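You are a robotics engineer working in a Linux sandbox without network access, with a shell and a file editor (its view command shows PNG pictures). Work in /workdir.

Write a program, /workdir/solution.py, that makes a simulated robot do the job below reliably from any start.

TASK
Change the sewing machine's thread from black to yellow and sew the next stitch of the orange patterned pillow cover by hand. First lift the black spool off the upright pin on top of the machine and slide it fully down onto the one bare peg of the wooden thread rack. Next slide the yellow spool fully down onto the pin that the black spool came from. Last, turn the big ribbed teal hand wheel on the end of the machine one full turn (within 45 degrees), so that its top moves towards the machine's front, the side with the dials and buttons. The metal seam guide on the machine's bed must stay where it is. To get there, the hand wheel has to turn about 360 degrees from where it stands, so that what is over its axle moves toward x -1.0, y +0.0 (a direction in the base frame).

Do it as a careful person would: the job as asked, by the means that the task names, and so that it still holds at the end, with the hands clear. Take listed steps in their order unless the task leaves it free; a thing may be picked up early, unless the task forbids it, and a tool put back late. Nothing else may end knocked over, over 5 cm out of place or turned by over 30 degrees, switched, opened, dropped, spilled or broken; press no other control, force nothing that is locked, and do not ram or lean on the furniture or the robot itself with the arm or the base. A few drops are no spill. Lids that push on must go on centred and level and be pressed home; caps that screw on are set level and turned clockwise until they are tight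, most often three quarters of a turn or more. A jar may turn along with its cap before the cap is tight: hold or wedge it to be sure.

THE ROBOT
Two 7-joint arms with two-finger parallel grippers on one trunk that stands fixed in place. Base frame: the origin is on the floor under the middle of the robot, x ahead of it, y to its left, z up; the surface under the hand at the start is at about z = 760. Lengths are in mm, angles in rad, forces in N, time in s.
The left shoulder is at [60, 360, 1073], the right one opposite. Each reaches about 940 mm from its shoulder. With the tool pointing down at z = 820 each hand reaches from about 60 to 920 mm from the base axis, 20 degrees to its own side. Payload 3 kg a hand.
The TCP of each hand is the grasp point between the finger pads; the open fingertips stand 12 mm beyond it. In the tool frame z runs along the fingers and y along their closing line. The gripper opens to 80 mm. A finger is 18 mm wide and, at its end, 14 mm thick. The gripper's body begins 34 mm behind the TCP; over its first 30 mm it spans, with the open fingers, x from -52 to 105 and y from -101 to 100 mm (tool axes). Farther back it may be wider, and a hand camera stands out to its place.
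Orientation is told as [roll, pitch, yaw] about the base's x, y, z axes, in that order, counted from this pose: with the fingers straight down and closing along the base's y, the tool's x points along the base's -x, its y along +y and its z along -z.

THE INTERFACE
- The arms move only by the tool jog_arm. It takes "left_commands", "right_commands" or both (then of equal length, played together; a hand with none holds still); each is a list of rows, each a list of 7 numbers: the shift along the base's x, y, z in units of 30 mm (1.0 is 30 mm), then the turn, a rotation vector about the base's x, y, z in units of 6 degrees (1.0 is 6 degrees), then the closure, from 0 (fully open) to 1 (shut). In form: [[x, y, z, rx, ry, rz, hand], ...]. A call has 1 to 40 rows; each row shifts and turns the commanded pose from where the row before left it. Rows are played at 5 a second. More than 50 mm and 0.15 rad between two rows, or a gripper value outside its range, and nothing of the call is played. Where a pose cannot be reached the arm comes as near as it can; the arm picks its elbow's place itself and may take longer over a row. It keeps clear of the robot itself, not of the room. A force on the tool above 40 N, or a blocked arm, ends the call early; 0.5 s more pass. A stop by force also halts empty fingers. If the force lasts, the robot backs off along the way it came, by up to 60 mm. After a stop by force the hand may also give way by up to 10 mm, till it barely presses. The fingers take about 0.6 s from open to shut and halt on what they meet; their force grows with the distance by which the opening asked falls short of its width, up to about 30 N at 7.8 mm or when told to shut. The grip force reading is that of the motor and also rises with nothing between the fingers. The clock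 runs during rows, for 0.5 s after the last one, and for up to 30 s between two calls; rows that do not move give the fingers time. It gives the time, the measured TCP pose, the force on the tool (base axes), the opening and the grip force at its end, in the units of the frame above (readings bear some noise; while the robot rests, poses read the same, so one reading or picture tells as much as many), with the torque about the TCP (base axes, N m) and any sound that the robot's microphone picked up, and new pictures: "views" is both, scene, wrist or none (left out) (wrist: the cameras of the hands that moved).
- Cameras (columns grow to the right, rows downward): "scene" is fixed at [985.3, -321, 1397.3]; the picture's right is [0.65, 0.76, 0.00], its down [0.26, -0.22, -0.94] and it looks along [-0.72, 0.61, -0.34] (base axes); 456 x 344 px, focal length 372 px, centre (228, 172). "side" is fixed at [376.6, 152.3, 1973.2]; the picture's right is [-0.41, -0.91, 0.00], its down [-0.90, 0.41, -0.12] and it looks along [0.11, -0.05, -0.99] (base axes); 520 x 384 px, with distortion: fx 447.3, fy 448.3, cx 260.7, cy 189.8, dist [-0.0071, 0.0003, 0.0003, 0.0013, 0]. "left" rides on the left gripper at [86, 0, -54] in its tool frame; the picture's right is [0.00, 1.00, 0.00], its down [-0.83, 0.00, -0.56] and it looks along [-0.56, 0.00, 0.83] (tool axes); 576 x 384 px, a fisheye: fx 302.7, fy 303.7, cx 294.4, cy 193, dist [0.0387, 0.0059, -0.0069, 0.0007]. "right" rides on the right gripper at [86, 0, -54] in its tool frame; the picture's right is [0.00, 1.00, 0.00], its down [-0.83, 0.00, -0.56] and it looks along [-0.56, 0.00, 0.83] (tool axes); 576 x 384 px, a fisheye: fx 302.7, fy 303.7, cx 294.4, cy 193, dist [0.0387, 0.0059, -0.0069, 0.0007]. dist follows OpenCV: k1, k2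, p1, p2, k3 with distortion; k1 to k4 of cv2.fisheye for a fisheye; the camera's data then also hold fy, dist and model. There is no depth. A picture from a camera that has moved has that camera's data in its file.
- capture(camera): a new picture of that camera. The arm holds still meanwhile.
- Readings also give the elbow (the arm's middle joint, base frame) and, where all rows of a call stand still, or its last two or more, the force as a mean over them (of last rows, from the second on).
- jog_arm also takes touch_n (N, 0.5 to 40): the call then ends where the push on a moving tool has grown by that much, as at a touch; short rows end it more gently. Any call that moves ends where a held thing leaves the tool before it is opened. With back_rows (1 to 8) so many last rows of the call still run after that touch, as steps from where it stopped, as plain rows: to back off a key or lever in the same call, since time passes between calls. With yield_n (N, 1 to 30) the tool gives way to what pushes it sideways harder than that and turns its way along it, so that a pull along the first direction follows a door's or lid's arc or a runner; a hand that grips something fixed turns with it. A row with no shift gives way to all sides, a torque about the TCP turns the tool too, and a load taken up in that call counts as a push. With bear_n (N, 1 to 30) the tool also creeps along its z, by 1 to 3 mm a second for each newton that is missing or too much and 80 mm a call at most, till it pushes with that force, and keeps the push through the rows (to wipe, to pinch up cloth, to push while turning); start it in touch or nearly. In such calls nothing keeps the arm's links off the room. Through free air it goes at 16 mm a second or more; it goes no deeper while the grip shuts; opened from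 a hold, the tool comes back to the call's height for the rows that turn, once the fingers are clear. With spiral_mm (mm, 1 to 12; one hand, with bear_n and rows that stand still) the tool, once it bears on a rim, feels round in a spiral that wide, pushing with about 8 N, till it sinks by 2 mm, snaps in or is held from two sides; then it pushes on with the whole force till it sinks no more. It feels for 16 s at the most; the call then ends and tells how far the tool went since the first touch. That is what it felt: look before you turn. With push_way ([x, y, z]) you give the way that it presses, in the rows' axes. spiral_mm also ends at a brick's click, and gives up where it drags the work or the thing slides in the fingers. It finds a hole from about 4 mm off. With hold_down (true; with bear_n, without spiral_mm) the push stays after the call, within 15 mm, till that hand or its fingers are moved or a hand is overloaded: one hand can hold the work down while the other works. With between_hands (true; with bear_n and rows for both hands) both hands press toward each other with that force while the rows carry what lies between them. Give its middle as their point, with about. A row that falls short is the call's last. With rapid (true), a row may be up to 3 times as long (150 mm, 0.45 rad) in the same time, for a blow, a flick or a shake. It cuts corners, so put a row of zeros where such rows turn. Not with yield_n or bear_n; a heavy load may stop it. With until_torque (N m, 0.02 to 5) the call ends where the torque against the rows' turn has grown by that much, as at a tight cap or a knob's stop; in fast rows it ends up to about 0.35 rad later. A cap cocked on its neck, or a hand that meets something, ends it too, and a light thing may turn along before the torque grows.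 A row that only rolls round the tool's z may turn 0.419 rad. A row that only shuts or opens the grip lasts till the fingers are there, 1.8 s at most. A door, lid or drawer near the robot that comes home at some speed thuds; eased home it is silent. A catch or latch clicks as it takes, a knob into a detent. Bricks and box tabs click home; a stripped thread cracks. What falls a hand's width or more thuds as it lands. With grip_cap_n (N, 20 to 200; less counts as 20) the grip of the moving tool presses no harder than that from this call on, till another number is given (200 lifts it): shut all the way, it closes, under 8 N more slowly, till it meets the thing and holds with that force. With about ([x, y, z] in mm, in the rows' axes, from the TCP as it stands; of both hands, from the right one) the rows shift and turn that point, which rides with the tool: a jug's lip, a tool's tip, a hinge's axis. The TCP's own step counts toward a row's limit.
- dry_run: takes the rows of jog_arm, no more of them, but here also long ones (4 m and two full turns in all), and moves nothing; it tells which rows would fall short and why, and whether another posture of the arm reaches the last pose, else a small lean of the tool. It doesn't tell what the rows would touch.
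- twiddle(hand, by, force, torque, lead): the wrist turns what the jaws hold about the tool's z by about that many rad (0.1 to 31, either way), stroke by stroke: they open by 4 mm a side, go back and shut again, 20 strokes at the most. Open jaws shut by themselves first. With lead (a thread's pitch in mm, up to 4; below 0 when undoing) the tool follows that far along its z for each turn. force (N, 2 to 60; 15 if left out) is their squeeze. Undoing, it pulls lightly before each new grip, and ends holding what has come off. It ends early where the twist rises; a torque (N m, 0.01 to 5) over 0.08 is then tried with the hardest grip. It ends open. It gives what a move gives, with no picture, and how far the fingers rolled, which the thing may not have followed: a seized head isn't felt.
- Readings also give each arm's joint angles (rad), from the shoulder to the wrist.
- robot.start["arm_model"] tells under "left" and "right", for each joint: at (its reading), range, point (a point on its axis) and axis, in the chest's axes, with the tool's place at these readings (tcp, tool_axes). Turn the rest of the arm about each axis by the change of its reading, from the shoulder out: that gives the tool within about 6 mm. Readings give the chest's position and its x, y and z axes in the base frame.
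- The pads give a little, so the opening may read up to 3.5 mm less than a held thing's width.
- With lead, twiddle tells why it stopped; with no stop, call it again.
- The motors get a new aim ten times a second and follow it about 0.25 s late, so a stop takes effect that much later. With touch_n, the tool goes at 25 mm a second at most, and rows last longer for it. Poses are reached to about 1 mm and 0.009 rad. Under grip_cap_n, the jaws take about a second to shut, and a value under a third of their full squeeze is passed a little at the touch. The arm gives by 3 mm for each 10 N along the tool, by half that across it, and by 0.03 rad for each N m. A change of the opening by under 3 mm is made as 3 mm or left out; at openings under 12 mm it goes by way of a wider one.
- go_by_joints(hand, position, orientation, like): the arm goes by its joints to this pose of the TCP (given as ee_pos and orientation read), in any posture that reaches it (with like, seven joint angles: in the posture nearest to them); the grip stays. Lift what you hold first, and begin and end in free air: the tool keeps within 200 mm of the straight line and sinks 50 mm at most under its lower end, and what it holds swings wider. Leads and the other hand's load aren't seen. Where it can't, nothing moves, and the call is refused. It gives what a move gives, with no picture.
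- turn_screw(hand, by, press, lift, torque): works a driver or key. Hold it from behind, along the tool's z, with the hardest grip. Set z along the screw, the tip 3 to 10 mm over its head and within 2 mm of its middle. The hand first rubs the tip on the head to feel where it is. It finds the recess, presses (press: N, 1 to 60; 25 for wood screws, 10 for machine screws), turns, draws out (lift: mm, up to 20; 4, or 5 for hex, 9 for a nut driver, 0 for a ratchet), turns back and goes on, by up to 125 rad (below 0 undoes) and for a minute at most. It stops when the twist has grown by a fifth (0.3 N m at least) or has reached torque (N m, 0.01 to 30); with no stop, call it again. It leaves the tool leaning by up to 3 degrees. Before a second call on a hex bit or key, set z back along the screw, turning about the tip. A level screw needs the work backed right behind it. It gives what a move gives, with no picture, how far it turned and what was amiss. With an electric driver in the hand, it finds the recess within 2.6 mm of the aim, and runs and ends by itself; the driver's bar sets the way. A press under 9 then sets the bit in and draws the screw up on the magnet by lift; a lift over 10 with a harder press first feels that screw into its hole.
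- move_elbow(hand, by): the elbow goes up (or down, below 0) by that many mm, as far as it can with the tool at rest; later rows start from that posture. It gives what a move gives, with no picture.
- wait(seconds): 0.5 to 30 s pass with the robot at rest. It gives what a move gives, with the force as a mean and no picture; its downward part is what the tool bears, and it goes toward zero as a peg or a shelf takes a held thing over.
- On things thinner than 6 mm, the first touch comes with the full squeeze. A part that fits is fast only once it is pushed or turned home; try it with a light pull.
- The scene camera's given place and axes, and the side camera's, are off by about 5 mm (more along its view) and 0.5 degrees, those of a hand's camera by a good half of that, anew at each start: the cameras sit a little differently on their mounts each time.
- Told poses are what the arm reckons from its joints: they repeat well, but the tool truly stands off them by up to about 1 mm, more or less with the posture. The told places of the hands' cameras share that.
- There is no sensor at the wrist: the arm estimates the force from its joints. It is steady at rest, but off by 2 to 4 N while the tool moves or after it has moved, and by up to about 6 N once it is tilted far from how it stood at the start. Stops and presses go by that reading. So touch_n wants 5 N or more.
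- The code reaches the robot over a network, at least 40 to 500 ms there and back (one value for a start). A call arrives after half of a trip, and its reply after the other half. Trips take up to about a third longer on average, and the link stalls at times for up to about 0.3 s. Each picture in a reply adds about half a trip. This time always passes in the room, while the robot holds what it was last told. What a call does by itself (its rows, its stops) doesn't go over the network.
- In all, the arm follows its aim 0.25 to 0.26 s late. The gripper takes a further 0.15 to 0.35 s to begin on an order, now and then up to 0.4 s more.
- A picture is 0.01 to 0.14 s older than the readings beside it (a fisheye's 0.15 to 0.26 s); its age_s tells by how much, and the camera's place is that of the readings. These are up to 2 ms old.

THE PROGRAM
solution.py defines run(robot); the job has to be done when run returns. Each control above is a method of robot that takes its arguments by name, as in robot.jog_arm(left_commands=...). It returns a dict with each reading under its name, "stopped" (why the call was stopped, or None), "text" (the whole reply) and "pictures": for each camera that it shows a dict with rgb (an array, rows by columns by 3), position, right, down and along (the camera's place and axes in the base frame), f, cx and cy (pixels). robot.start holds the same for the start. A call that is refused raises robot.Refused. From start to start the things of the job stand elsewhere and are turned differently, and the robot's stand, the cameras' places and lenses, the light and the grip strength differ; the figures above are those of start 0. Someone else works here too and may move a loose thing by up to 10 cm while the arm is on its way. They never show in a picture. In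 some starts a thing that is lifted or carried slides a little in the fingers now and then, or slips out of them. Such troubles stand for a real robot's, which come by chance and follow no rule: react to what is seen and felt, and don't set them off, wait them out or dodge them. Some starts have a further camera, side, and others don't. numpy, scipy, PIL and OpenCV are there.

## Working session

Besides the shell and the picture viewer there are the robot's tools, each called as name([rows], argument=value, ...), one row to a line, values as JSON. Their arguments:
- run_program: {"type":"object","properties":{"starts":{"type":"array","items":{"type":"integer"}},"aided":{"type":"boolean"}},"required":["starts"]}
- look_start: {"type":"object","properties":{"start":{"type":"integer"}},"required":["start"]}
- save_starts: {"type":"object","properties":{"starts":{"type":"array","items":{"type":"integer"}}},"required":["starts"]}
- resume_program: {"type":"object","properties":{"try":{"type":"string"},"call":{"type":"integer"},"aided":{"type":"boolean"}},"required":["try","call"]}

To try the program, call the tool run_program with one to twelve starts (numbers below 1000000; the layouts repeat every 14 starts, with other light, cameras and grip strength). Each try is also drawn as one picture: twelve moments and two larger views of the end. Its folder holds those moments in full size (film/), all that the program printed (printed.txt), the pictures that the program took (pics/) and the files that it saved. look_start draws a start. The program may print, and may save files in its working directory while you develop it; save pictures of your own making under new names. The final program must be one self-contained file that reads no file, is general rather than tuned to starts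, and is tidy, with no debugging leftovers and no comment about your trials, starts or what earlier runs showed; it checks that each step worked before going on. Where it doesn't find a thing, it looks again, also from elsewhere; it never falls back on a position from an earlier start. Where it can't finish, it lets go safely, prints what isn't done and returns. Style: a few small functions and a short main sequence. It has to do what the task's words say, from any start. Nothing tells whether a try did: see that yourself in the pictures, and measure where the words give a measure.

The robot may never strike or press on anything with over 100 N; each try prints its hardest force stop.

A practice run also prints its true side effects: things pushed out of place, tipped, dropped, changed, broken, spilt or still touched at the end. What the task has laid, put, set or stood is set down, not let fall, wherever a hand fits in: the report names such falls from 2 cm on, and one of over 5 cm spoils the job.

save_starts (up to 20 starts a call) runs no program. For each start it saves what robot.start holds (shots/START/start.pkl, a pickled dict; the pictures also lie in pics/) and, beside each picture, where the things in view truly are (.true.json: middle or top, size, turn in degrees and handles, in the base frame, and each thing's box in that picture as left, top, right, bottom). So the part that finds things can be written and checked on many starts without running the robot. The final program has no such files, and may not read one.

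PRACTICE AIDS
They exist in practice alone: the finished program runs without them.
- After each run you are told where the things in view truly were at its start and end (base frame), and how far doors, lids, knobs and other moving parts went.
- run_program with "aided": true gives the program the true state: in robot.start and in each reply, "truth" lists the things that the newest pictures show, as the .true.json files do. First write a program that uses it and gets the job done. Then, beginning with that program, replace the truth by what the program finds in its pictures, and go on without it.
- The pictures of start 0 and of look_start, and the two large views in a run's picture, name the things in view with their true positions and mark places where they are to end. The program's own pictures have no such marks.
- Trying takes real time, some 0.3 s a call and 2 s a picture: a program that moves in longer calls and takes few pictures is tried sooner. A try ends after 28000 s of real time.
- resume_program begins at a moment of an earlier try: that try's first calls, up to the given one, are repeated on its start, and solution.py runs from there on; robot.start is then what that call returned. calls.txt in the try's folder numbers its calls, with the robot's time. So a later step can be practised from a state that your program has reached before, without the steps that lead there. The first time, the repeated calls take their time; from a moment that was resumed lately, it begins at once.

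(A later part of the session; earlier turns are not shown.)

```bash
    return pose, support * np.clip(4 * looks, 0, 1)


def rack_lattice(tops):
    """The centre and heading of the rack's lattice that covers most of these tops, and which sites are taken."""
    best, most = None, 0
    for a, b in np.argwhere(np.abs(length(tops[:, None] - tops) - 104) < 9):
        step = tops[b] - tops[a]
        sites = RACK_SITES @ heading(np.degrees(np.arctan2(-step[0], step[1]))).T
        for anchor in sites[[0, 1, 2, 5, 6, 7]]:
            gaps = length((tops[a] + sites - anchor)[:, None] - tops)
            count = np.sum((1 - gaps.min(1) / 100) * (gaps.min(1) < 12))
            if count > most and step[1] >= 0:
                best, most = gaps, count
    if most < 6:
        return None
    taken = best.min(1) < 12
    if not (taken[[0, 5]].any() and taken[[4, 9]].any()):
        return None
    model, seen = RACK_SITES[taken], tops[best.argmin(1)[taken]]
    yaw = np.angle(np.vdot((model - model.mean(0)) @ [1, 1j, 0], seen @ [1, 1j, 0]), deg=True)
    return seen.mean(0) - heading(yaw) @ model.mean(0), yaw, taken


def machine_heading(view, pin):
    """The machine's turn about the vertical, from its teal handle; None if that doesn't show."""
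    yaws = np.arange(-180, 180, 0.25)
    score = np.clip(teal(view.colours(pin + HANDLE @ heading(yaws).transpose(0, 2, 1))), 0, 0.3).mean(1)
    off = wrap(yaws - yaws[score.argmax()])
    weight = np.clip(score - 0.7 * score.max(), 1e-9, None) * (np.abs(off) < 8)
    trace("heading", yaws[score.argmax()], score.max())  # DBG
    return yaws[score.argmax()] + np.average(off, weights=weight) if score.max() > 0.1 else None


# ---------------------------------------------------------------- what is known of the room

class Spool:
    def __init__(self, name, colour):
        self.name, self.colour, self.pose = name, colour, None


class Post:
    """The machine's pin or the rack's bare peg; yaw is the tool's heading that suits it."""

    def __init__(self, height, radius):
        self.height, self.radius, self.seat, self.yaw = height, radius, None, 0.0

    def bears(self, pose):
        off = foot(pose) - self.seat
        return upright(pose) and length(off[:2]) < 3.5 and abs(off[2]) < 2.5


class Room:
    def __init__(self):
        self.table, self.rack, self.bare_site = 760.0, None, None
        self.pin, self.peg = Post(48.0, 2.37), Post(42.0, 2.23)
        self.black, self.yellow = Spool("black spool", black), Spool("yellow spool", yellow)

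    def sites(self):
        return self.rack + RACK_SITES @ heading(self.peg.yaw).T

    def see_rack(self, view, half):
        """Update the rack's place from a picture. Returns how far its bare peg has moved, or None if it isn't seen."""
        centre = np.r_[[500, 100] if self.rack is None else self.rack[:2], self.table + RACK_HEIGHT]
        found = rack_lattice(spool_tops(view, centre, half))
        trace("see_rack", found)  # DBG
        if found is None or (self.bare_site is None and found[2].sum() != 9):
            return None
        if self.bare_site is None:
            self.bare_site, self.peg.yaw = found[2].argmin(), found[1]
        before = self.peg.seat
        self.rack, self.peg.yaw = found[0], self.peg.yaw + wrap(2 * (found[1] - self.peg.yaw)) / 2
        self.peg.seat = self.sites()[self.bare_site] - 2 * SPOOL_HALF * Z
        return 0.0 if before is None else length(self.peg.seat - before)

    def boxes(self):
        """The obstacles, as (origin, axes, low corner, high corner)."""
        boxes = [(self.table * Z, np.eye(3), (-2000, -2000, -500), (2000, 2000, 0))]
        if self.pin.seat is not None:
            shape = MACHINE_BOXES + [((-2, -2, 0), (2, 2, self.pin.height))]
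            boxes += [(self.pin.seat, heading(self.pin.yaw), low, high) for low, high in shape]
        if self.rack is not None:
            axes = heading(self.peg.yaw)
            boxes.append((self.rack, axes, (-50, -130, -RACK_HEIGHT), (50, 130, RACK_BOARD - RACK_HEIGHT)))
            for k, site in enumerate(self.sites()):
                r, top = (2, self.peg.height - 2 * SPOOL_HALF) if k == self.bare_site else (11, 0)
                boxes.append((site, axes, (-r, -r, -2 * SPOOL_HALF), (r, r, top)))
        for spool in (self.black, self.yellow):
            if spool.pose is not None and upright(spool.pose):
                boxes.append((spool.pose[:3], np.eye(3), (-9, -9, -SPOOL_HALF), (9, 9, SPOOL_HALF)))
        return boxes

    def distance(self, points):
        """How far points are from the nearest obstacle; below zero inside one."""
        nearest = np.inf
        for origin, axes, low, high in self.boxes():
            local = (points - origin) @ axes
            beyond = np.maximum(low - local, local - high)
            nearest = np.minimum(nearest, length(np.maximum(beyond, 0)) + np.minimum(beyond.max(-1), 0))
        return nearest

    def in_sight(self, eye, points):
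        way = unit(eye - points)
        return np.all([self.distance(points + way * min(d, length(eye - points).min())) > 0
                       for d in range(40, 500, 20)], axis=0)

    def resting_places(self):
        """The heights at which a spool's centre can rest, each with the ways its axis can point there."""
        lying = SPOOL_HALF * heading(np.arange(0, 180, 15)) @ X
        return [(self.table + floor + rise, rise, ends) for floor in (0, RACK_BOARD, BED_HEIGHT, MACHINE_HEIGHT)
                for rise, ends in ((FLANGE_RADIUS, lying), (SPOOL_HALF, SPOOL_HALF * Z[None]))]


def spool_guesses(view, room, colour, centre, half):
    """Poses within half of centre at which the picture may show a spool, the likeliest first."""
    guesses = []
    for height, rise, ends in room.resting_places():
        grid = plane(np.r_[centre[:2], height], half, 3.0)
        seen = colour(view.colours(grid), view.white).astype(np.float32)
        blob = cv2.GaussianBlur(seen, (0, 0), 2.0) - cv2.GaussianBlur(seen, (0, 0), 9.0)
        peaks = grid[(blob == ndimage.maximum_filter(blob, 7)) & (blob > 0.15)]
        if len(peaks) and room.pin.seat is not None:
            resting = (np.abs(room.distance(peaks - rise * Z)) < 6) & (room.distance(peaks) > -4)
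            peaks = peaks[resting & room.in_sight(view.eye, peaks)]
        for peak in peaks:
            poses = np.array([np.r_[point, end] for point in plane(peak, 15, 3.0).reshape(-1, 3) for end in ends])
            scores = likeness(view, colour, poses)
            guesses.append((scores.max(), poses[scores.argmax()]))
    guesses.sort(key=lambda guess: -guess[0])
    trace("guesses", [(round(float(s), 2), p.round().astype(int).tolist()) for s, p in guesses[:5]])  # DBG
    return [pose for score, pose in guesses if score > 0.45]


# ---------------------------------------------------------------- the arms

HAND_BALLS = np.concatenate([
    block((-25, -101, -100), (25, 101, -34), 8), block((-52, -18, -80), (-25, 18, -42), 8),
    block((70, -22, -85), (105, 22, -44), 8),
    [(0, 0, z, 58) for z in (-130, -170, -210, -250)], [(-45, y, -125, 32) for y in (-45, 45)]])


class Hand:
    """One arm. aim is the commanded pose; hold is the held spool's pose in the tool frame."""

    def __init__(self, robot, side, room):
        self.robot, self.side, self.room, self.reply = robot, side, room, robot.start
        self.sign = 1 if side == "left" else -1
        self.shoulder = np.array([60.0, 360 * self.sign, 1073])
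        self.aim, self.aim_axes = np.r_[self.place, np.degrees(self.reading("orientation"))], self.axes
        self.opening, self.hold, self.mount, self.calibrated = 80.0, None, np.zeros(6), False

    def reading(self, name):
        return np.array(self.reply[f"{self.side}_{name}"])

    @property
    def place(self):
        return self.reading("ee_pos")

    @property
    def axes(self):
        return tool_axes(np.degrees(self.reading("orientation")))

    def held_pose(self):
        return np.r_[self.place + self.axes @ self.hold[:3], self.axes @ self.hold[3:]]

    def take_hold(self, pose):
        self.hold = np.r_[(pose[:3] - self.place) @ self.axes, pose[3:] @ self.axes]

    def between(self, goals, step, turn=7.5):
        """The poses on straight ways from the aim through the goals."""
        poses = [self.aim]
        for goal in goals:
            change = goal - poses[-1]
            count = int(np.ceil(max(length(change[:3]) / step, np.abs(change[3:]).sum() / turn)))
            poses += list(np.linspace(poses[-1], goal, count + 1)[1:])
        return np.array(poses)

    def rows(self, poses):
        axes = np.concatenate([self.aim_axes[None], tool_axes(poses[1:, 3:])])
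        turns = Rotation.from_matrix(axes[1:] @ axes[:-1].transpose(0, 2, 1)).as_rotvec(degrees=True)
        closure = np.full(len(turns), 1 - self.opening / 80)
        return {f"{self.side}_commands": np.c_[np.diff(poses[:, :3], axis=0) / 30, turns / 6, closure].tolist()}

    def move(self, *goals, step=35.0, rest=1, look=False, touch=None):
        """Go straight through the goals and rest for some rows. With touch, a push of that force ends the move."""
        poses = self.between(goals, step)
        poses = np.concatenate([poses, [poses[-1]] * (4 if look else rest)])
        for first in range(0, len(poses) - 1, 40):
            part = poses[first:first + 41]
            options = {"touch_n": touch} if touch else {}
            if look and first + 41 >= len(poses):
                options["views"] = "wrist"
            self.reply = self.robot.jog_arm(**self.rows(part), **options)
            trace_move(self, part[-1])  # DBG
            self.aim, self.aim_axes = part[-1], tool_axes(part[-1, 3:])
            astray = length(self.place - self.aim[:3]) > 10 or np.abs(self.axes - self.aim_axes).max() > 0.1
            if self.reply["stopped"] or astray:
                gaps = length(part[:, :3] - self.place) + 100 * np.abs(tool_axes(part[:, 3:]) - self.axes).max((1, 2))
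                self.aim, self.aim_axes = np.r_[self.place, part[gaps.argmin(), 3:]], self.axes
            if self.hold is not None and self.reading("grip_width") < 12:
                self.hold = None
                raise Trouble("the spool is not in the fingers")
            if self.reply["stopped"] and touch:
                return None
            if self.reply["stopped"] or astray:
                raise Trouble(f"the {self.side} arm did not get to its goal")
        return View(self.reply["pictures"][self.side], self.mount) if look else None

    def grip(self, opening):
        self.opening = opening
        if opening > 0:
            self.hold = None
        self.move(rest=3)

    def clearance(self, poses, opening=None):
        """The arm's distance from the obstacles at each pose; minus infinity where that is out of its reach."""
        gap = (self.reading("grip_width") if opening is None else opening) / 2
        balls = [HAND_BALLS] + [block((-9, s * gap, -8), (9, s * (gap + 14), 12), 0) for s in (-1, 1)]
        balls += [block((-11, s * gap, -34), (11, s * (gap + 24), -16), 0) for s in (-1, 1)]
        if self.hold is not None:
            balls.append([(*(self.hold[:3] + s * self.hold[3:]), FLANGE_RADIUS) for s in (-0.63, 0, 0.63)])
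        balls, axes = np.concatenate(balls), tool_axes(poses[:, 3:])
        hand = self.room.distance(poses[:, None, :3] + balls[:, :3] @ axes.transpose(0, 2, 1)) - balls[:, 3]
        flange = poses[:, :3] - 210 * axes[:, :, 2]
        wrist = flange + 88 * facing(flange, axes[:, :, 2], self.shoulder)[0]
        span, way = length(wrist - self.shoulder)[:, None], unit(wrist - self.shoulder)
        along = np.clip((span ** 2 + 327 ** 2 - 393 ** 2) / (2 * span), -327, 327)
        elbow = self.shoulder + along * way + np.sqrt(327 ** 2 - along ** 2) * unit(Z - way[:, 2:] * way)
        forearm = self.room.distance(np.linspace(wrist, elbow, 8, axis=1)) - 68
        twist = self.sign * (poses[:, 5] - np.degrees(np.arctan2(way[:, 1], way[:, 0])))
        in_reach = (span[:, 0] > 215) & (span[:, 0] < 712) & (twist > -200) & (twist < 108)
        return np.where(in_reach, np.minimum(hand.min(1), forearm.min(1)), -np.inf)

    def reaches(self, *goals):
        poses = self.between(goals, 150.0, 30.0)
        return len(poses) < 2 or "every row is in reach" in self.robot.dry_run(**self.rows(poses[:41]))["text"]

    def way_to(self, goal):
        """The lowest way to the goal that keeps off the obstacles and that the arm can follow, or None."""
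        start, top = self.aim, max(self.aim[2], goal[2])
        ways = [[goal]] + [[raised(via, top - via[2]), goal] for via in np.linspace(start, goal, 5)[[2, 1, 3, 0, 4]]]
        for height in np.arange(top + 40, max(top + 41, 1330), 60):
            over_start, over_goal = raised(start, height - start[2]), raised(goal, height - goal[2])
            ways.append([over_start, over_goal, goal])
            ways.append([over_start, np.r_[over_goal[:3], start[3:]], over_goal, goal])
        wanted = 12 if self.hold is None else 25
        for way in ways:
            poses = self.between(way, 15.0)
            gaps = self.clearance(poses)
            needed = np.minimum(*(np.clip(gaps[k] + 0.2 * length(poses[:, :3] - poses[k, :3]), -30, wanted)
                                  for k in (0, -1)))
            if np.all((gaps >= needed - 1) | (np.isinf(gaps) & np.isinf(gaps[0]))) and self.reaches(*way):
                return way
        return None

    def travel(self, *choices, look=False):
        """Go to the first of these poses to which there is a clear way."""
        for goal in choices[:8]:
            way = self.way_to(goal)
            if way is not None:
                return self.move(*way, look=look)
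        raise Trouble(f"the {self.side} arm has no clear way")

    def viewpoints(self, target, distance, attitudes, sideways=0.0):
        """Poses, the nearest first, from which the camera has a clear sight of the target, also from a step aside."""
        poses = np.array([np.r_[target - tool_axes(angles) @ (CAMERA_PLACE + (distance + more) * CAMERA_WAY), angles]
                          for more in (0, 40, 90, 150, 230) for angles in attitudes])
        aside = np.pad(sideways * tool_axes(poses[:, 3:])[:, :, 1], ((0, 0), (0, 3)))
        clear = np.minimum(self.clearance(poses + aside), self.clearance(poses - aside)) > 10
        return [pose for pose in poses[clear]
                if self.room.in_sight(pose[:3] + tool_axes(pose[3:]) @ CAMERA_PLACE, target)]

    def look_aside(self, by):
        """Pictures from a step to either side; the hand then returns for a third."""
        here, aside = self.aim, np.r_[by * self.aim_axes[:, 1], 0, 0, 0]
        return [self.move(pose, look=True) for pose in (here - aside, here + aside, here)]

    def overviews(self, near):
        """Pictures from high viewpoints all over the table, beginning with those that look toward near."""
        poses = [np.array([x, y, 1240.0, 0, pitch, 0])
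                 for x, pitch in ((330, 10), (500, 0), (680, 25)) for y in (-430, -140, 150, 440, 700)]
        for pose in sorted(poses, key=lambda pose: length(pose[:2] + [110, 0] - near[:2])):
            way = self.way_to(pose) if self.clearance(pose[None])[0] > 10 and self.sign * pose[1] > -200 else None
            if way is not None:
                yield self.move(*way, look=True)

    def park(self):
        self.travel(np.array([300.0, 600 * self.sign, 1250, 0, 0, 0]))


# ---------------------------------------------------------------- finding things

def find_machine(hand):
    room = hand.room
    for view in hand.overviews(np.array([640, 250])):
        for pose in spool_guesses(view, room, black, view.eye + 200 * X, 400):
            yaw = machine_heading(view, foot(pose))
            if upright(pose) and pose[2] > room.table + MACHINE_HEIGHT and yaw is not None:
                room.pin.seat, room.pin.yaw, room.black.pose = foot(pose), yaw, pose
                return
    raise NotFound("the machine with the black spool was not found")


def find_rack(hand):
    room = hand.room
    for view in hand.overviews(np.array([400, 100]) if room.rack is None else room.rack):
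        if room.see_rack(view, 480) is not None:
            return
    raise NotFound("the rack with its bare peg was not found")


def adjust_mount(views, sites):
    """The camera's mounting error that makes its views of the rack's bores agree, or None if they don't."""
    seen = []
    for view in views:
        tops = spool_tops(view, sites.mean(0), 150)
        gaps = length(sites[:, None] - tops)
        taken = np.flatnonzero(gaps.min(1, initial=99) < 18)
        if len(taken) < 5:
            return None
        seen.append((taken, view.pixels(tops[gaps.argmin(1)[taken]])))

    def misses(x):
        for view in views:
            view.set_mount(x[:6])
        points = sites + x[6:].reshape(-1, 3)
        return np.concatenate([(v.pixels(points[k]) - uv).ravel() for v, (k, uv) in zip(views, seen)]
                              + [x[:3] / 40, x[3:6] / 4, x[6:] / 500])

    fit = least_squares(misses, np.zeros(6 + sites.size), loss="soft_l1", f_scale=0.3)
    trace("mount", fit.x[:6], np.percentile(np.abs(fit.fun), [50, 90, 100]), [len(k) for k, _ in seen])  # DBG
    height = np.median(sites[:, 2] + fit.x[8::3])
    return (fit.x[:6], height) if np.percentile(np.abs(fit.fun), 90) < 0.5 else None


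def calibrate(hand):
    """Measure how the hand's camera sits on its mount, from several views of the spools on the rack."""
    room = hand.room
    for _ in range(3):
        find_rack(hand)
        views = []
        for distance, pitch, yaw in ((280, 0, 0), (200, 0, 50), (190, 25, 0), (200, 0, -55), (220, 15, -110)):
            attitudes = [(0, pitch, hand.sign * (yaw - less)) for less in (0, 20)]
            views.append(hand.travel(*hand.viewpoints(room.rack, distance, attitudes), look=True))
        found = adjust_mount(views, room.sites())
        if found is not None:
            hand.mount, hand.calibrated, room.table = found[0], True, found[1] - RACK_HEIGHT
            views[0].set_mount(hand.mount)
            room.see_rack(views[0], 170)
            return
    raise NotFound("the views of the rack did not agree")


def inspect(hand, spool, guess):
    """Look closely from three places at where a spool may be. Returns its pose, or None if it isn't there."""
    room = hand.room
    attitudes = [(0, pitch, room.pin.yaw + yaw) for pitch in (0, 25, -20) for yaw in (0, -45, 45, -90, 90)]
    poses = hand.viewpoints(guess[:3], 165, attitudes, 35)
    if not poses:
        return None
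    hand.travel(*poses)
    views = hand.look_aside(35)
    starts = spool_guesses(views[-1], room, spool.colour, guess, 60)[:2] + [guess]
    for start in starts:
        sight = np.r_[unit(start[:3] - views[-1].eye), 0, 0, 0]
        starts_along = start + np.outer(sorted(range(-40, 21, 2), key=abs), sight)
        scores = sum(likeness(view, spool.colour, starts_along) for view in views)
        pose, support = fit_spool(views, spool.colour, starts_along[np.argmax(scores > scores.max() - 0.1)])
        if support > 0.55:
            pose[3:] *= np.sign(pose[5])
            if room.pin.bears(pose) or (spool is room.black and length(foot(pose) - room.pin.seat) < 20):
                place_machine(room, views[-1], pose)
            return pose
    return None


def place_machine(room, view, pose):
    """Refine the machine's place from a spool that stands on its pin."""
    yaw = machine_heading(view, foot(pose))
    if upright(pose) and yaw is not None:
        room.pin.seat, room.pin.yaw = pose[:3] - SPOOL_HALF * Z, yaw


def find_spool(hand, spool, near):
    """Measure where the spool is: first where it was last known to be, else anywhere in sight."""
    last, spool.pose, tried = spool.pose, None, []
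    if last is not None:
        spool.pose = inspect(hand, spool, last)
        if spool.pose is not None:
            return
    for view in hand.overviews(near):
        for guess in spool_guesses(view, hand.room, spool.colour, view.eye + 150 * X, 480)[:3]:
            if all(length(guess[:3] - other[:3]) > 25 for other in tried):
                tried.append(guess)
                spool.pose = inspect(hand, spool, guess)
                if spool.pose is not None:
                    return
    raise NotFound(f"the {spool.name} was not found")


def measure_hold(hand, spool, view):
    """Measure how the spool sits in the fingers, where it may have slid or swung."""
    fits = [fit_spool([view], spool.colour, hand.held_pose())]
    if fits[0][1] < 0.7:
        upper = np.degrees(np.arctan2(hand.hold[3], -hand.hold[5]))
        holds = []
        for tilt, along, across in product(np.radians(upper + np.arange(-84, 85, 6)), range(-38, 20, 2),
                                           range(-12, 13, 3)):
            axis = np.array([np.sin(tilt), 0, -np.cos(tilt)])
            holds.append((along * axis + across * np.cross(axis, Y), SPOOL_HALF * axis))
        poses = (np.array(holds) @ hand.axes.T).reshape(-1, 6) + np.r_[hand.place, 0, 0, 0]
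        scores = likeness(view, spool.colour, poses)
        for _ in range(8):
            best = poses[scores.argmax()]
            fits.append(fit_spool([view], spool.colour, best))
            scores[length(poses - best) < 7] = -1
    pose, support = max(fits, key=lambda fit: fit[1])
    if support < 0.4:
        raise Trouble("the spool's seat in the fingers could not be made out")
    hand.take_hold(pose)
    trace("HOLD", hand.hold, support)  # DBG


def measure_post(post, views):
    def edges(x, eye, _):
        return side_edges(np.r_[x[:2], post.seat[2]], Z, x[2], np.linspace(8, post.height - 8, 14), eye)

    x, support = fit_edges(views, blue, edges, np.r_[post.seat[:2], post.radius], np.array([5, 5, 0.3]))
    trace("post", x - np.r_[post.seat[:2], 0], support, views=views, edges=lambda eye: edges(x, eye, x))  # DBG
    if support > 0.5:
        post.seat = np.r_[x[:2], post.seat[2]]


# ---------------------------------------------------------------- handling spools

def carrying_pose(hand, point, yaw):
    """The tool pose that has the held spool upright with its foot at point."""
    axis = DOWN @ hand.hold[3:]
    angles = np.r_[np.degrees([np.arctan2(axis[1], max(axis[2], 14)), -np.arctan2(axis[0], axis[2])]), yaw]
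    return np.r_[point - tool_axes(angles) @ foot(hand.hold), angles]


def best_grasps(hand, grasps, opening):
    """Of (cost, pose) pairs, the poses that the open hand can come down to, the cheapest and roomiest first."""
    costs, poses = np.array([cost for cost, _ in grasps]), np.array([pose for _, pose in grasps])
    gaps = np.min([hand.clearance(raised(poses, up), opening) for up in (0, 30, 60)], axis=0)
    return [poses[k] for k in np.argsort(costs - np.minimum(gaps, 5)) if gaps[k] >= 0]


def yaws_like(yaw):
    return [wrap(yaw) + whole for whole in (0, -360, 360)]


def grasp(hand, spool, poses, opening):
    """Come down on the spool at the first of these poses that can be reached, grip it and lift it."""
    hand.grip(opening)
    hand.travel(*[raised(pose, 60) for pose in poses])
    pose = raised(hand.aim, -60)
    hand.move(raised(pose, 25), step=15)
    hand.move(pose + np.r_[hand.aim[:2] - hand.place[:2], 0, 0, 0, 0], step=8)
    if upright(spool.pose):
        seen, support = fit_spool([hand.move(look=True)], spool.colour, spool.pose)
        if support < 0.4 or length(seen[:3] - spool.pose[:3]) > 5:
            raise Trouble(f"the {spool.name} is no longer between the fingers")
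    hand.grip(0)
    hand.take_hold(spool.pose)
    hand.hold[1], spool.pose = 0, None
    hand.move(raised(hand.aim, 6), step=3)


def pick_up(hand, spool):
    """Take an upright spool from above and lift it straight off whatever it stands on."""
    room, point = hand.room, spool.pose[:3] + (GRIP_HEIGHT - SPOOL_HALF) * Z
    grasps = [(abs(yaw) / 20 + abs(lean) / 4, np.r_[point, 0, lean, room.pin.yaw + yaw])
              for yaw in range(-180, 181, 15) for lean in (0, -10, -20, -30, 10)]
    on_post = room.pin.bears(spool.pose)
    grasp(hand, spool, best_grasps(hand, grasps, 44), 44)
    measure_hold(hand, spool, hand.move(raised(hand.aim, 64 if on_post else 20), step=10, look=True))
    short = room.pin.seat[2] + room.pin.height + 20 - foot(hand.held_pose())[2]
    if on_post and short > 3:
        hand.move(raised(hand.aim, short), step=10)


def free_spots(hand):
    """Places on the table before the machine with room around them, the nearest first."""
    room = hand.room
    spots = room.pin.seat + np.array(list(product((-300, -270, -240), range(-60, 261, 40), [0]))) @ heading(
        room.pin.yaw).T
    spots[:, 2] = room.table
    spots = spots[room.distance(spots + 90 * Z) > 85]
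    return sorted(spots, key=lambda spot: length(spot - hand.place))


def set_down(hand, poses):
    """Lower the held spool at the first of these poses that can be reached, let go and rise."""
    poses = np.array(poses)
    clear = np.minimum(hand.clearance(raised(poses, 6), 60), hand.clearance(raised(poses, 45))) > 0
    hand.travel(*[raised(pose, 45) for pose in poses[clear]])
    return raised(hand.aim, -45)


def let_go(hand, spool, pose):
    hand.move(raised(pose, 8), step=10)
    hand.move(raised(pose, -0.5), step=2, touch=12)
    spool.pose = hand.held_pose()
    hand.grip(min(hand.reading("grip_width") + 24, 80))
    hand.move(raised(hand.aim, 70), step=12)


def stand_on_table(hand, spool):
    """Turn the held spool upright and stand it on a free spot."""
    choices = [(abs(yaw - hand.aim[5]) + length(spot - hand.place), spot, yaw)
               for spot in free_spots(hand) for yaw in hand.sign * np.arange(-180, 91, 30)]
    choices.sort(key=lambda choice: choice[0])
    pose = set_down(hand, [carrying_pose(hand, spot, yaw) for _, spot, yaw in choices])
    spot = pose[:3] + tool_axes(pose[3:]) @ foot(hand.hold)
    measure_hold(hand, spool, hand.move(look=True))
    let_go(hand, spool, carrying_pose(hand, spot, pose[5]))


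def stand_up(hand, spool):
    """Take a lying spool near one end and stand it up; where there is no room for that, move it into the open."""
    centre, end = spool.pose[:3], spool.pose[3:]
    bearing = np.degrees(np.arctan2(end[1], end[0]))
    grasps = [(abs(yaw) / 90, np.r_[centre + 0.64 * sign * end + 5.5 * Z, 0, -20, yaw])
              for sign in (-1, 1) for yaw in yaws_like(bearing + 90 + 90 * sign)]
    poses = [pose for pose in best_grasps(hand, grasps, 44) if hand.way_to(raised(pose, 60))]
    if poses:
        spool.pose[3:] *= np.sign((poses[0][:3] - centre) @ end)
        grasp(hand, spool, poses[:1], 44)
        hand.move(raised(hand.aim, 30), step=10)
        stand_on_table(hand, spool)
    else:
        move_into_open(hand, spool, bearing)


def move_into_open(hand, spool, bearing):
    """Take a lying spool in whatever way there is room for and lay it on a free spot."""
    centre, grasps = spool.pose[:3], []
    for off, lean, back in product(range(0, 360, 15), (0, -20, 20, 35, 45), (5, 8, 11)):
        skew = abs(wrap(4 * off)) / 4
        grasps += [(skew / 5 + abs(lean) / 20 + back / 3 + abs(yaw) / 180,
                    np.r_[centre - back * tool_axes((0, lean, yaw))[:, 2], 0, lean, yaw])
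                   for yaw in yaws_like(bearing + off)]
    grasp(hand, spool, best_grasps(hand, grasps, 80), 80)
    height = hand.aim[2] - 6 - centre[2] + FLANGE_RADIUS
    hand.move(raised(hand.aim, 20), step=10)
    let_go(hand, spool, set_down(hand, [np.r_[spot + height * Z, hand.aim[3:5], yaw] for spot in free_spots(hand)
                                        for yaw in (hand.aim[5], hand.aim[5] / 2)]))


def hover_over(hand, spool, post):
    """Bring the held spool upright over the post and measure both from there."""
    room = hand.room
    for _ in range(3):
        if post is room.peg:
            view = hand.travel(*hand.viewpoints(room.rack, 200, [(0, 0, post.yaw)]), look=True)
            if room.see_rack(view, 260) is None:
                find_rack(hand)
                continue
            measure_hold(hand, spool, view)
        top = post.seat + (post.height + 32) * Z
        measure_hold(hand, spool, hand.travel(carrying_pose(hand, top, post.yaw), look=True))
        if hand.clearance(carrying_pose(hand, post.seat + 4 * Z, post.yaw)[None], 44)[0] < -13:
            raise Trouble("the spool sits too badly in the fingers to be slid on")
        hand.move(carrying_pose(hand, top, post.yaw), step=10)
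        views = hand.look_aside(35)
        if post is room.pin or not rack_moved(room, views[-1]):
            measure_post(post, views)
            return
    raise Trouble("the rack did not stay in its place")


def rack_moved(room, view):
    tops = spool_tops(view, room.rack, 150)
    return np.sum(length(room.sites()[:, None] - tops).min(1, initial=99) < 2.5) < 4


def lower_to(hand, post, point, gaps):
    """Bring the spool's foot down to these gaps over point, in short steps that correct its line."""
    off = np.zeros(6)
    for gap in gaps:
        hand.move(carrying_pose(hand, point + gap * Z, post.yaw) + off, step=6, rest=2)
        off[:3] += 0.6 * (point + gap * Z - foot(hand.held_pose()))
    return off


def try_entry(hand, spool, post, nudge):
    """Press the spool lightly on the post's top. Returns whether it went on; else it is lifted again."""
    tip = post.seat + post.height * Z + heading(post.yaw) @ np.r_[nudge, 0]
    view = hand.move(carrying_pose(hand, tip + 12 * Z, post.yaw), step=8, look=True)
    if post is hand.room.peg and rack_moved(hand.room, view):
        hand.move(raised(hand.aim, 40), step=10)
        hover_over(hand, spool, post)
        return try_entry(hand, spool, post, nudge)
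    measure_hold(hand, spool, view)
    lower_to(hand, post, tip, (10, 8, 6, 4, 2))
    start, aim = hand.place[2], hand.aim[2]
    trace("ENTRY", nudge, foot(hand.held_pose()) - tip)  # DBG
    for push in (6, 4):
        hand.move(raised(hand.aim, -push), step=1.5, rest=2)
        trace("lag", (aim - hand.aim[2]) - (start - hand.place[2]))  # DBG
        if (aim - hand.aim[2]) - (start - hand.place[2]) > 1.5:
            break
    else:
        measure_hold(hand, spool, hand.move(look=True))
        off = foot(hand.held_pose()) - post.seat
        if length(off[:2]) < 3.5 and off[2] < post.height - 5:
            return True
    hand.move(raised(hand.aim, 20), step=5)
    return False


def slide_on(hand, spool, post):
    """Slide the held spool fully down the post, and let go only once it is seen to be down."""
    hover_over(hand, spool, post)
    if not any(try_entry(hand, spool, post, nudge) for nudge in NUDGES):
        raise Trouble(f"the {spool.name} did not go on")
    for _ in range(5):
        gap = foot(hand.held_pose())[2] - post.seat[2]
        hand.move(raised(hand.aim, -gap - 1.5), step=4, touch=12)
        measure_hold(hand, spool, hand.move(look=True))
        trace("SEAT", foot(hand.held_pose()) - post.seat)  # DBG
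        if post.bears(hand.held_pose()):
            hand.grip(44)
            spool.pose = standing_on(post.seat)
            hand.move(raised(hand.aim, 60), step=12)
            return
    raise Trouble(f"the {spool.name} did not slide fully down")


def free_hand(hand, spool):
    """After a failed step: rise, and stand a spool that is still held on the table."""
    if hand.hold is None:
        hand.grip(max(hand.opening, 44))
    hand.move(raised(hand.aim, 60), step=10)
    if hand.hold is not None:
        stand_on_table(hand, spool)


def put_on(hand, spool, post):
    """Get the spool onto the post from wherever it is or gets to, until it is seen to sit there."""
    near, failed = hand.room.pin.seat - heading(hand.room.pin.yaw) @ [200, 0, 0], False
    for _ in range(16):
        try:
            if failed:
                failed = False
                free_hand(hand, spool)
            find_spool(hand, spool, near)
            if post.bears(spool.pose):
                return
            if upright(spool.pose):
                pick_up(hand, spool)
                slide_on(hand, spool, post)
            else:
                stand_up(hand, spool)
        except NotFound:
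            raise
        except Trouble as trouble:
            print(f"Trying again: {trouble}.")
            trace("TROUBLE", trouble)  # DBG
            near, failed = hand.place, True
    raise Trouble(f"the {spool.name} could not be put on")


# ---------------------------------------------------------------- the hand wheel

def measure_wheel(views, guess, axis):
    def edges(x, eye, before):
        angles = np.arange(0, 360, 6)
        rear = np.cos(np.radians(angles)) * facing(before[:3], axis, eye)[3] > before[3]
        return np.concatenate([round_edges(x[:3] + side * WHEEL_RIM * axis, axis, x[3], angles[part], eye)
                               for side, part in ((-1, rear), (1, ~rear))])

    x, support = fit_edges(views, lambda rgb: 60 - 150 * np.clip(teal(rgb), 0, 0.4), edges,
                           np.r_[guess, WHEEL_RADIUS], np.array([8, 8, 8, 1]), (16, 10, 6, 4, 3))
    trace("wheel", x, x[:3] - guess, support, views=views, edges=lambda eye: edges(x, eye, x))  # DBG
    return x[:3] if support > 0.3 else None


def mark_angle(view, centre, axis):
    """The angle of the white mark on the wheel's face, from its top toward the machine's front."""
    angles = np.arange(0.0, 360)
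    spokes = Rotation.from_rotvec(np.outer(angles, axis), degrees=True).apply(Z)
    pale = view.colours(centre + WHEEL_FACE * axis + np.arange(12, 21)[:, None, None] * spokes).min(-1).mean(0)
    contrast = pale - np.maximum(np.roll(pale, 18), np.roll(pale, -18))
    trace("mark", angles[contrast.argmax()], contrast.max())  # DBG
    if contrast.max() < 12:
        raise Trouble("the wheel's mark was not seen")
    return angles[contrast.argmax()]


def turn_wheel(hand):
    """Turn the wheel's top toward the machine's front by a full turn, in strokes that are checked on its mark."""
    room = hand.room
    axis = heading(room.pin.yaw) @ -Y
    centre = room.pin.seat + heading(room.pin.yaw) @ WHEEL_CENTRE

    def before_wheel(gap, angle):
        return np.r_[centre + gap * axis, 90, 90 - angle, room.pin.yaw]

    hand.grip(80)
    for gap in (90, 130, 170):
        hand.travel(before_wheel(gap, 90))
        views = [hand.move(before_wheel(gap, angle), look=True) for angle in (180, 90, 0)]
        measured = measure_wheel(views, centre, axis)
        if measured is not None:
            break
    else:
        raise NotFound("the hand wheel was not found")
    centre, mark, turned = measured, mark_angle(views[-1], measured, axis), 0.0
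    for _ in range(8):
        stroke = min(360 - turned, 185)
        try:
            hand.move(before_wheel(35, 0))
            hand.move(before_wheel(3, 0), step=6)
            hand.grip(0)
            if hand.reading("grip_width") > 1.7 * WHEEL_RADIUS:
                hand.move(before_wheel(3, stroke))
        except Trouble as trouble:
            print(f"Trying again: {trouble}.")
        rolled = 90 - hand.aim[4]
        hand.grip(80)
        hand.move(before_wheel(35, rolled), step=8)
        before, mark = mark, mark_angle(hand.move(before_wheel(90, 0), look=True), centre, axis)
        turned += rolled / 2 + wrap(mark - before - rolled / 2)
        trace("turned", turned)  # DBG
        if abs(turned - 360) < 15:
            return
    raise Trouble(f"the wheel turned by {turned:.0f} degrees only")


# ---------------------------------------------------------------- the job

def run(robot):
    room = Room()
    left, right = Hand(robot, "left", room), Hand(robot, "right", room)
    steps = ["black spool onto the rack", "yellow spool onto the machine", "one turn of the hand wheel"]
    try:
        right.park()
        find_machine(left)
        calibrate(left)
        put_on(left, room.black, room.peg)
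        steps.pop(0)
        put_on(left, room.yellow, room.pin)
        steps.pop(0)
        left.park()
        calibrate(right)
        turn_wheel(right)
        steps.pop(0)
    except (Trouble, robot.Refused) as trouble:
        print(f"Stopped: {trouble}.")
    for hand in (left, right):
        try:
            hand.park()
        except (Trouble, robot.Refused) as trouble:
            print(f"Could not park: {trouble}.")
    print("Not done: " + "; ".join(steps) + "." if steps else "Done.")
E
cat > shim.py <<'E'


# ---- dev shim
import pickle, time
np.set_printoptions(precision=2, suppress=True, linewidth=200)
_TXT = open('out.txt', 'w'); _LOG = []; _FITS = []
def _fmt(a): return '%.2f' % a if isinstance(a, (float, np.floating)) else str(a)
def trace(*a, views=None, edges=None):
    if views:
        _FITS.append((a[0], [(v.picture.get('n'), v.pixels(edges(v.eye)[:, 0])) for v in views]))
        a = a + ('fit#%d' % (len(_FITS) - 1),)
    print('   ', *map(_fmt, a), file=_TXT, flush=True)
def trace_move(h, goal):
    r = h.reply; n = ''
    if r.get('pictures') and h.side in r['pictures']:
        r['pictures'][h.side]['n'] = len(_LOG); n = 'pic%d' % len(_LOG)
        _LOG.append(dict(tag=n, pic=r['pictures'][h.side], p=h.place, R=h.axes, mount=h.mount, hold=h.hold, truth=r.get('truth'), w=h.reading('grip_width')))
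    print(h.side[0], r['clock'], goal.round(1), (h.place - goal[:3]).round(1), 'F', h.reading('force'), 'w', h.reading('grip_width'), n, (r['stopped'] or '')[:70], file=_TXT, flush=True)
_run = run
def run(robot):
    t = time.time()
    try:
        _run(robot)
    finally:
        pickle.dump(_LOG, open('log.pkl', 'wb')); pickle.dump(_FITS, open('fits.pkl', 'wb'))
        trace('real', time.time() - t, 'cpu', time.process_time())
E
cat > build.py <<'E'
import sys
src=open('main.py').read()
if sys.argv[1]=='final':
    src=''.join(l for l in src.splitlines(True) if not l.rstrip().endswith('# DBG'))
else:
    src+=open('shim.py').read()+''.join(open(f).read() for f in sys.argv[2:])
compile(src,'solution.py','exec'); open('solution.py','w').write(src)
E
cat > t7.py <<'E'
import pickle,json,glob,time
src=open('main.py').read(); exec(src)
np.set_printoptions(precision=2,suppress=True,linewidth=200)
def trace(*a,**k):
    if a[0] in SHOW: print('    ',*a)
SHOW=()
for i in range(20):
    s=pickle.load(open(f'shots/{i}/start.pkl','rb')); T=json.load(open(f'shots/{i}/pics/000_left.true.json'))['things']
    pin=np.array([t['top'] for t in T if t['name']=='spool pin'][0])
    room=Room(); v=View(s['pictures']['left'],np.zeros(6)); t=time.time()
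    G=spool_guesses(v,room,black,v.eye+200*X,400)
    G=[(p,machine_heading(v,foot(p))) for p in G if upright(p) and p[2]>1054]
    room.pin.seat=pin
    SHOW=('guesses',); print(i,'%.1fs'%(time.time()-t),[(foot(p)-pin,y) for p,y in G],[t['centre'] for t in T if t['name']=='thread spool' and t['centre'][2]<800])
    spool_guesses(v,room,yellow,v.eye+150*X,480); SHOW=()
E
python3 t7.py | cut -c1-170
```

```text
Traceback (most recent call last):
  File "/workdir/t7.py", line 11, in <module>
    G=spool_guesses(v,room,black,v.eye+200*X,400)
  File "<string>", line 373, in spool_guesses
  File "<string>", line 127, in colours
cv2.error: OpenCV(4.12.0) :-1: error: (-5:Bad argument) in function 'remap'
> Overload resolution failed:
>  - Scalar value for argument 'borderValue' is not numeric
>  - Scalar value for argument 'borderValue' is not numeric
```

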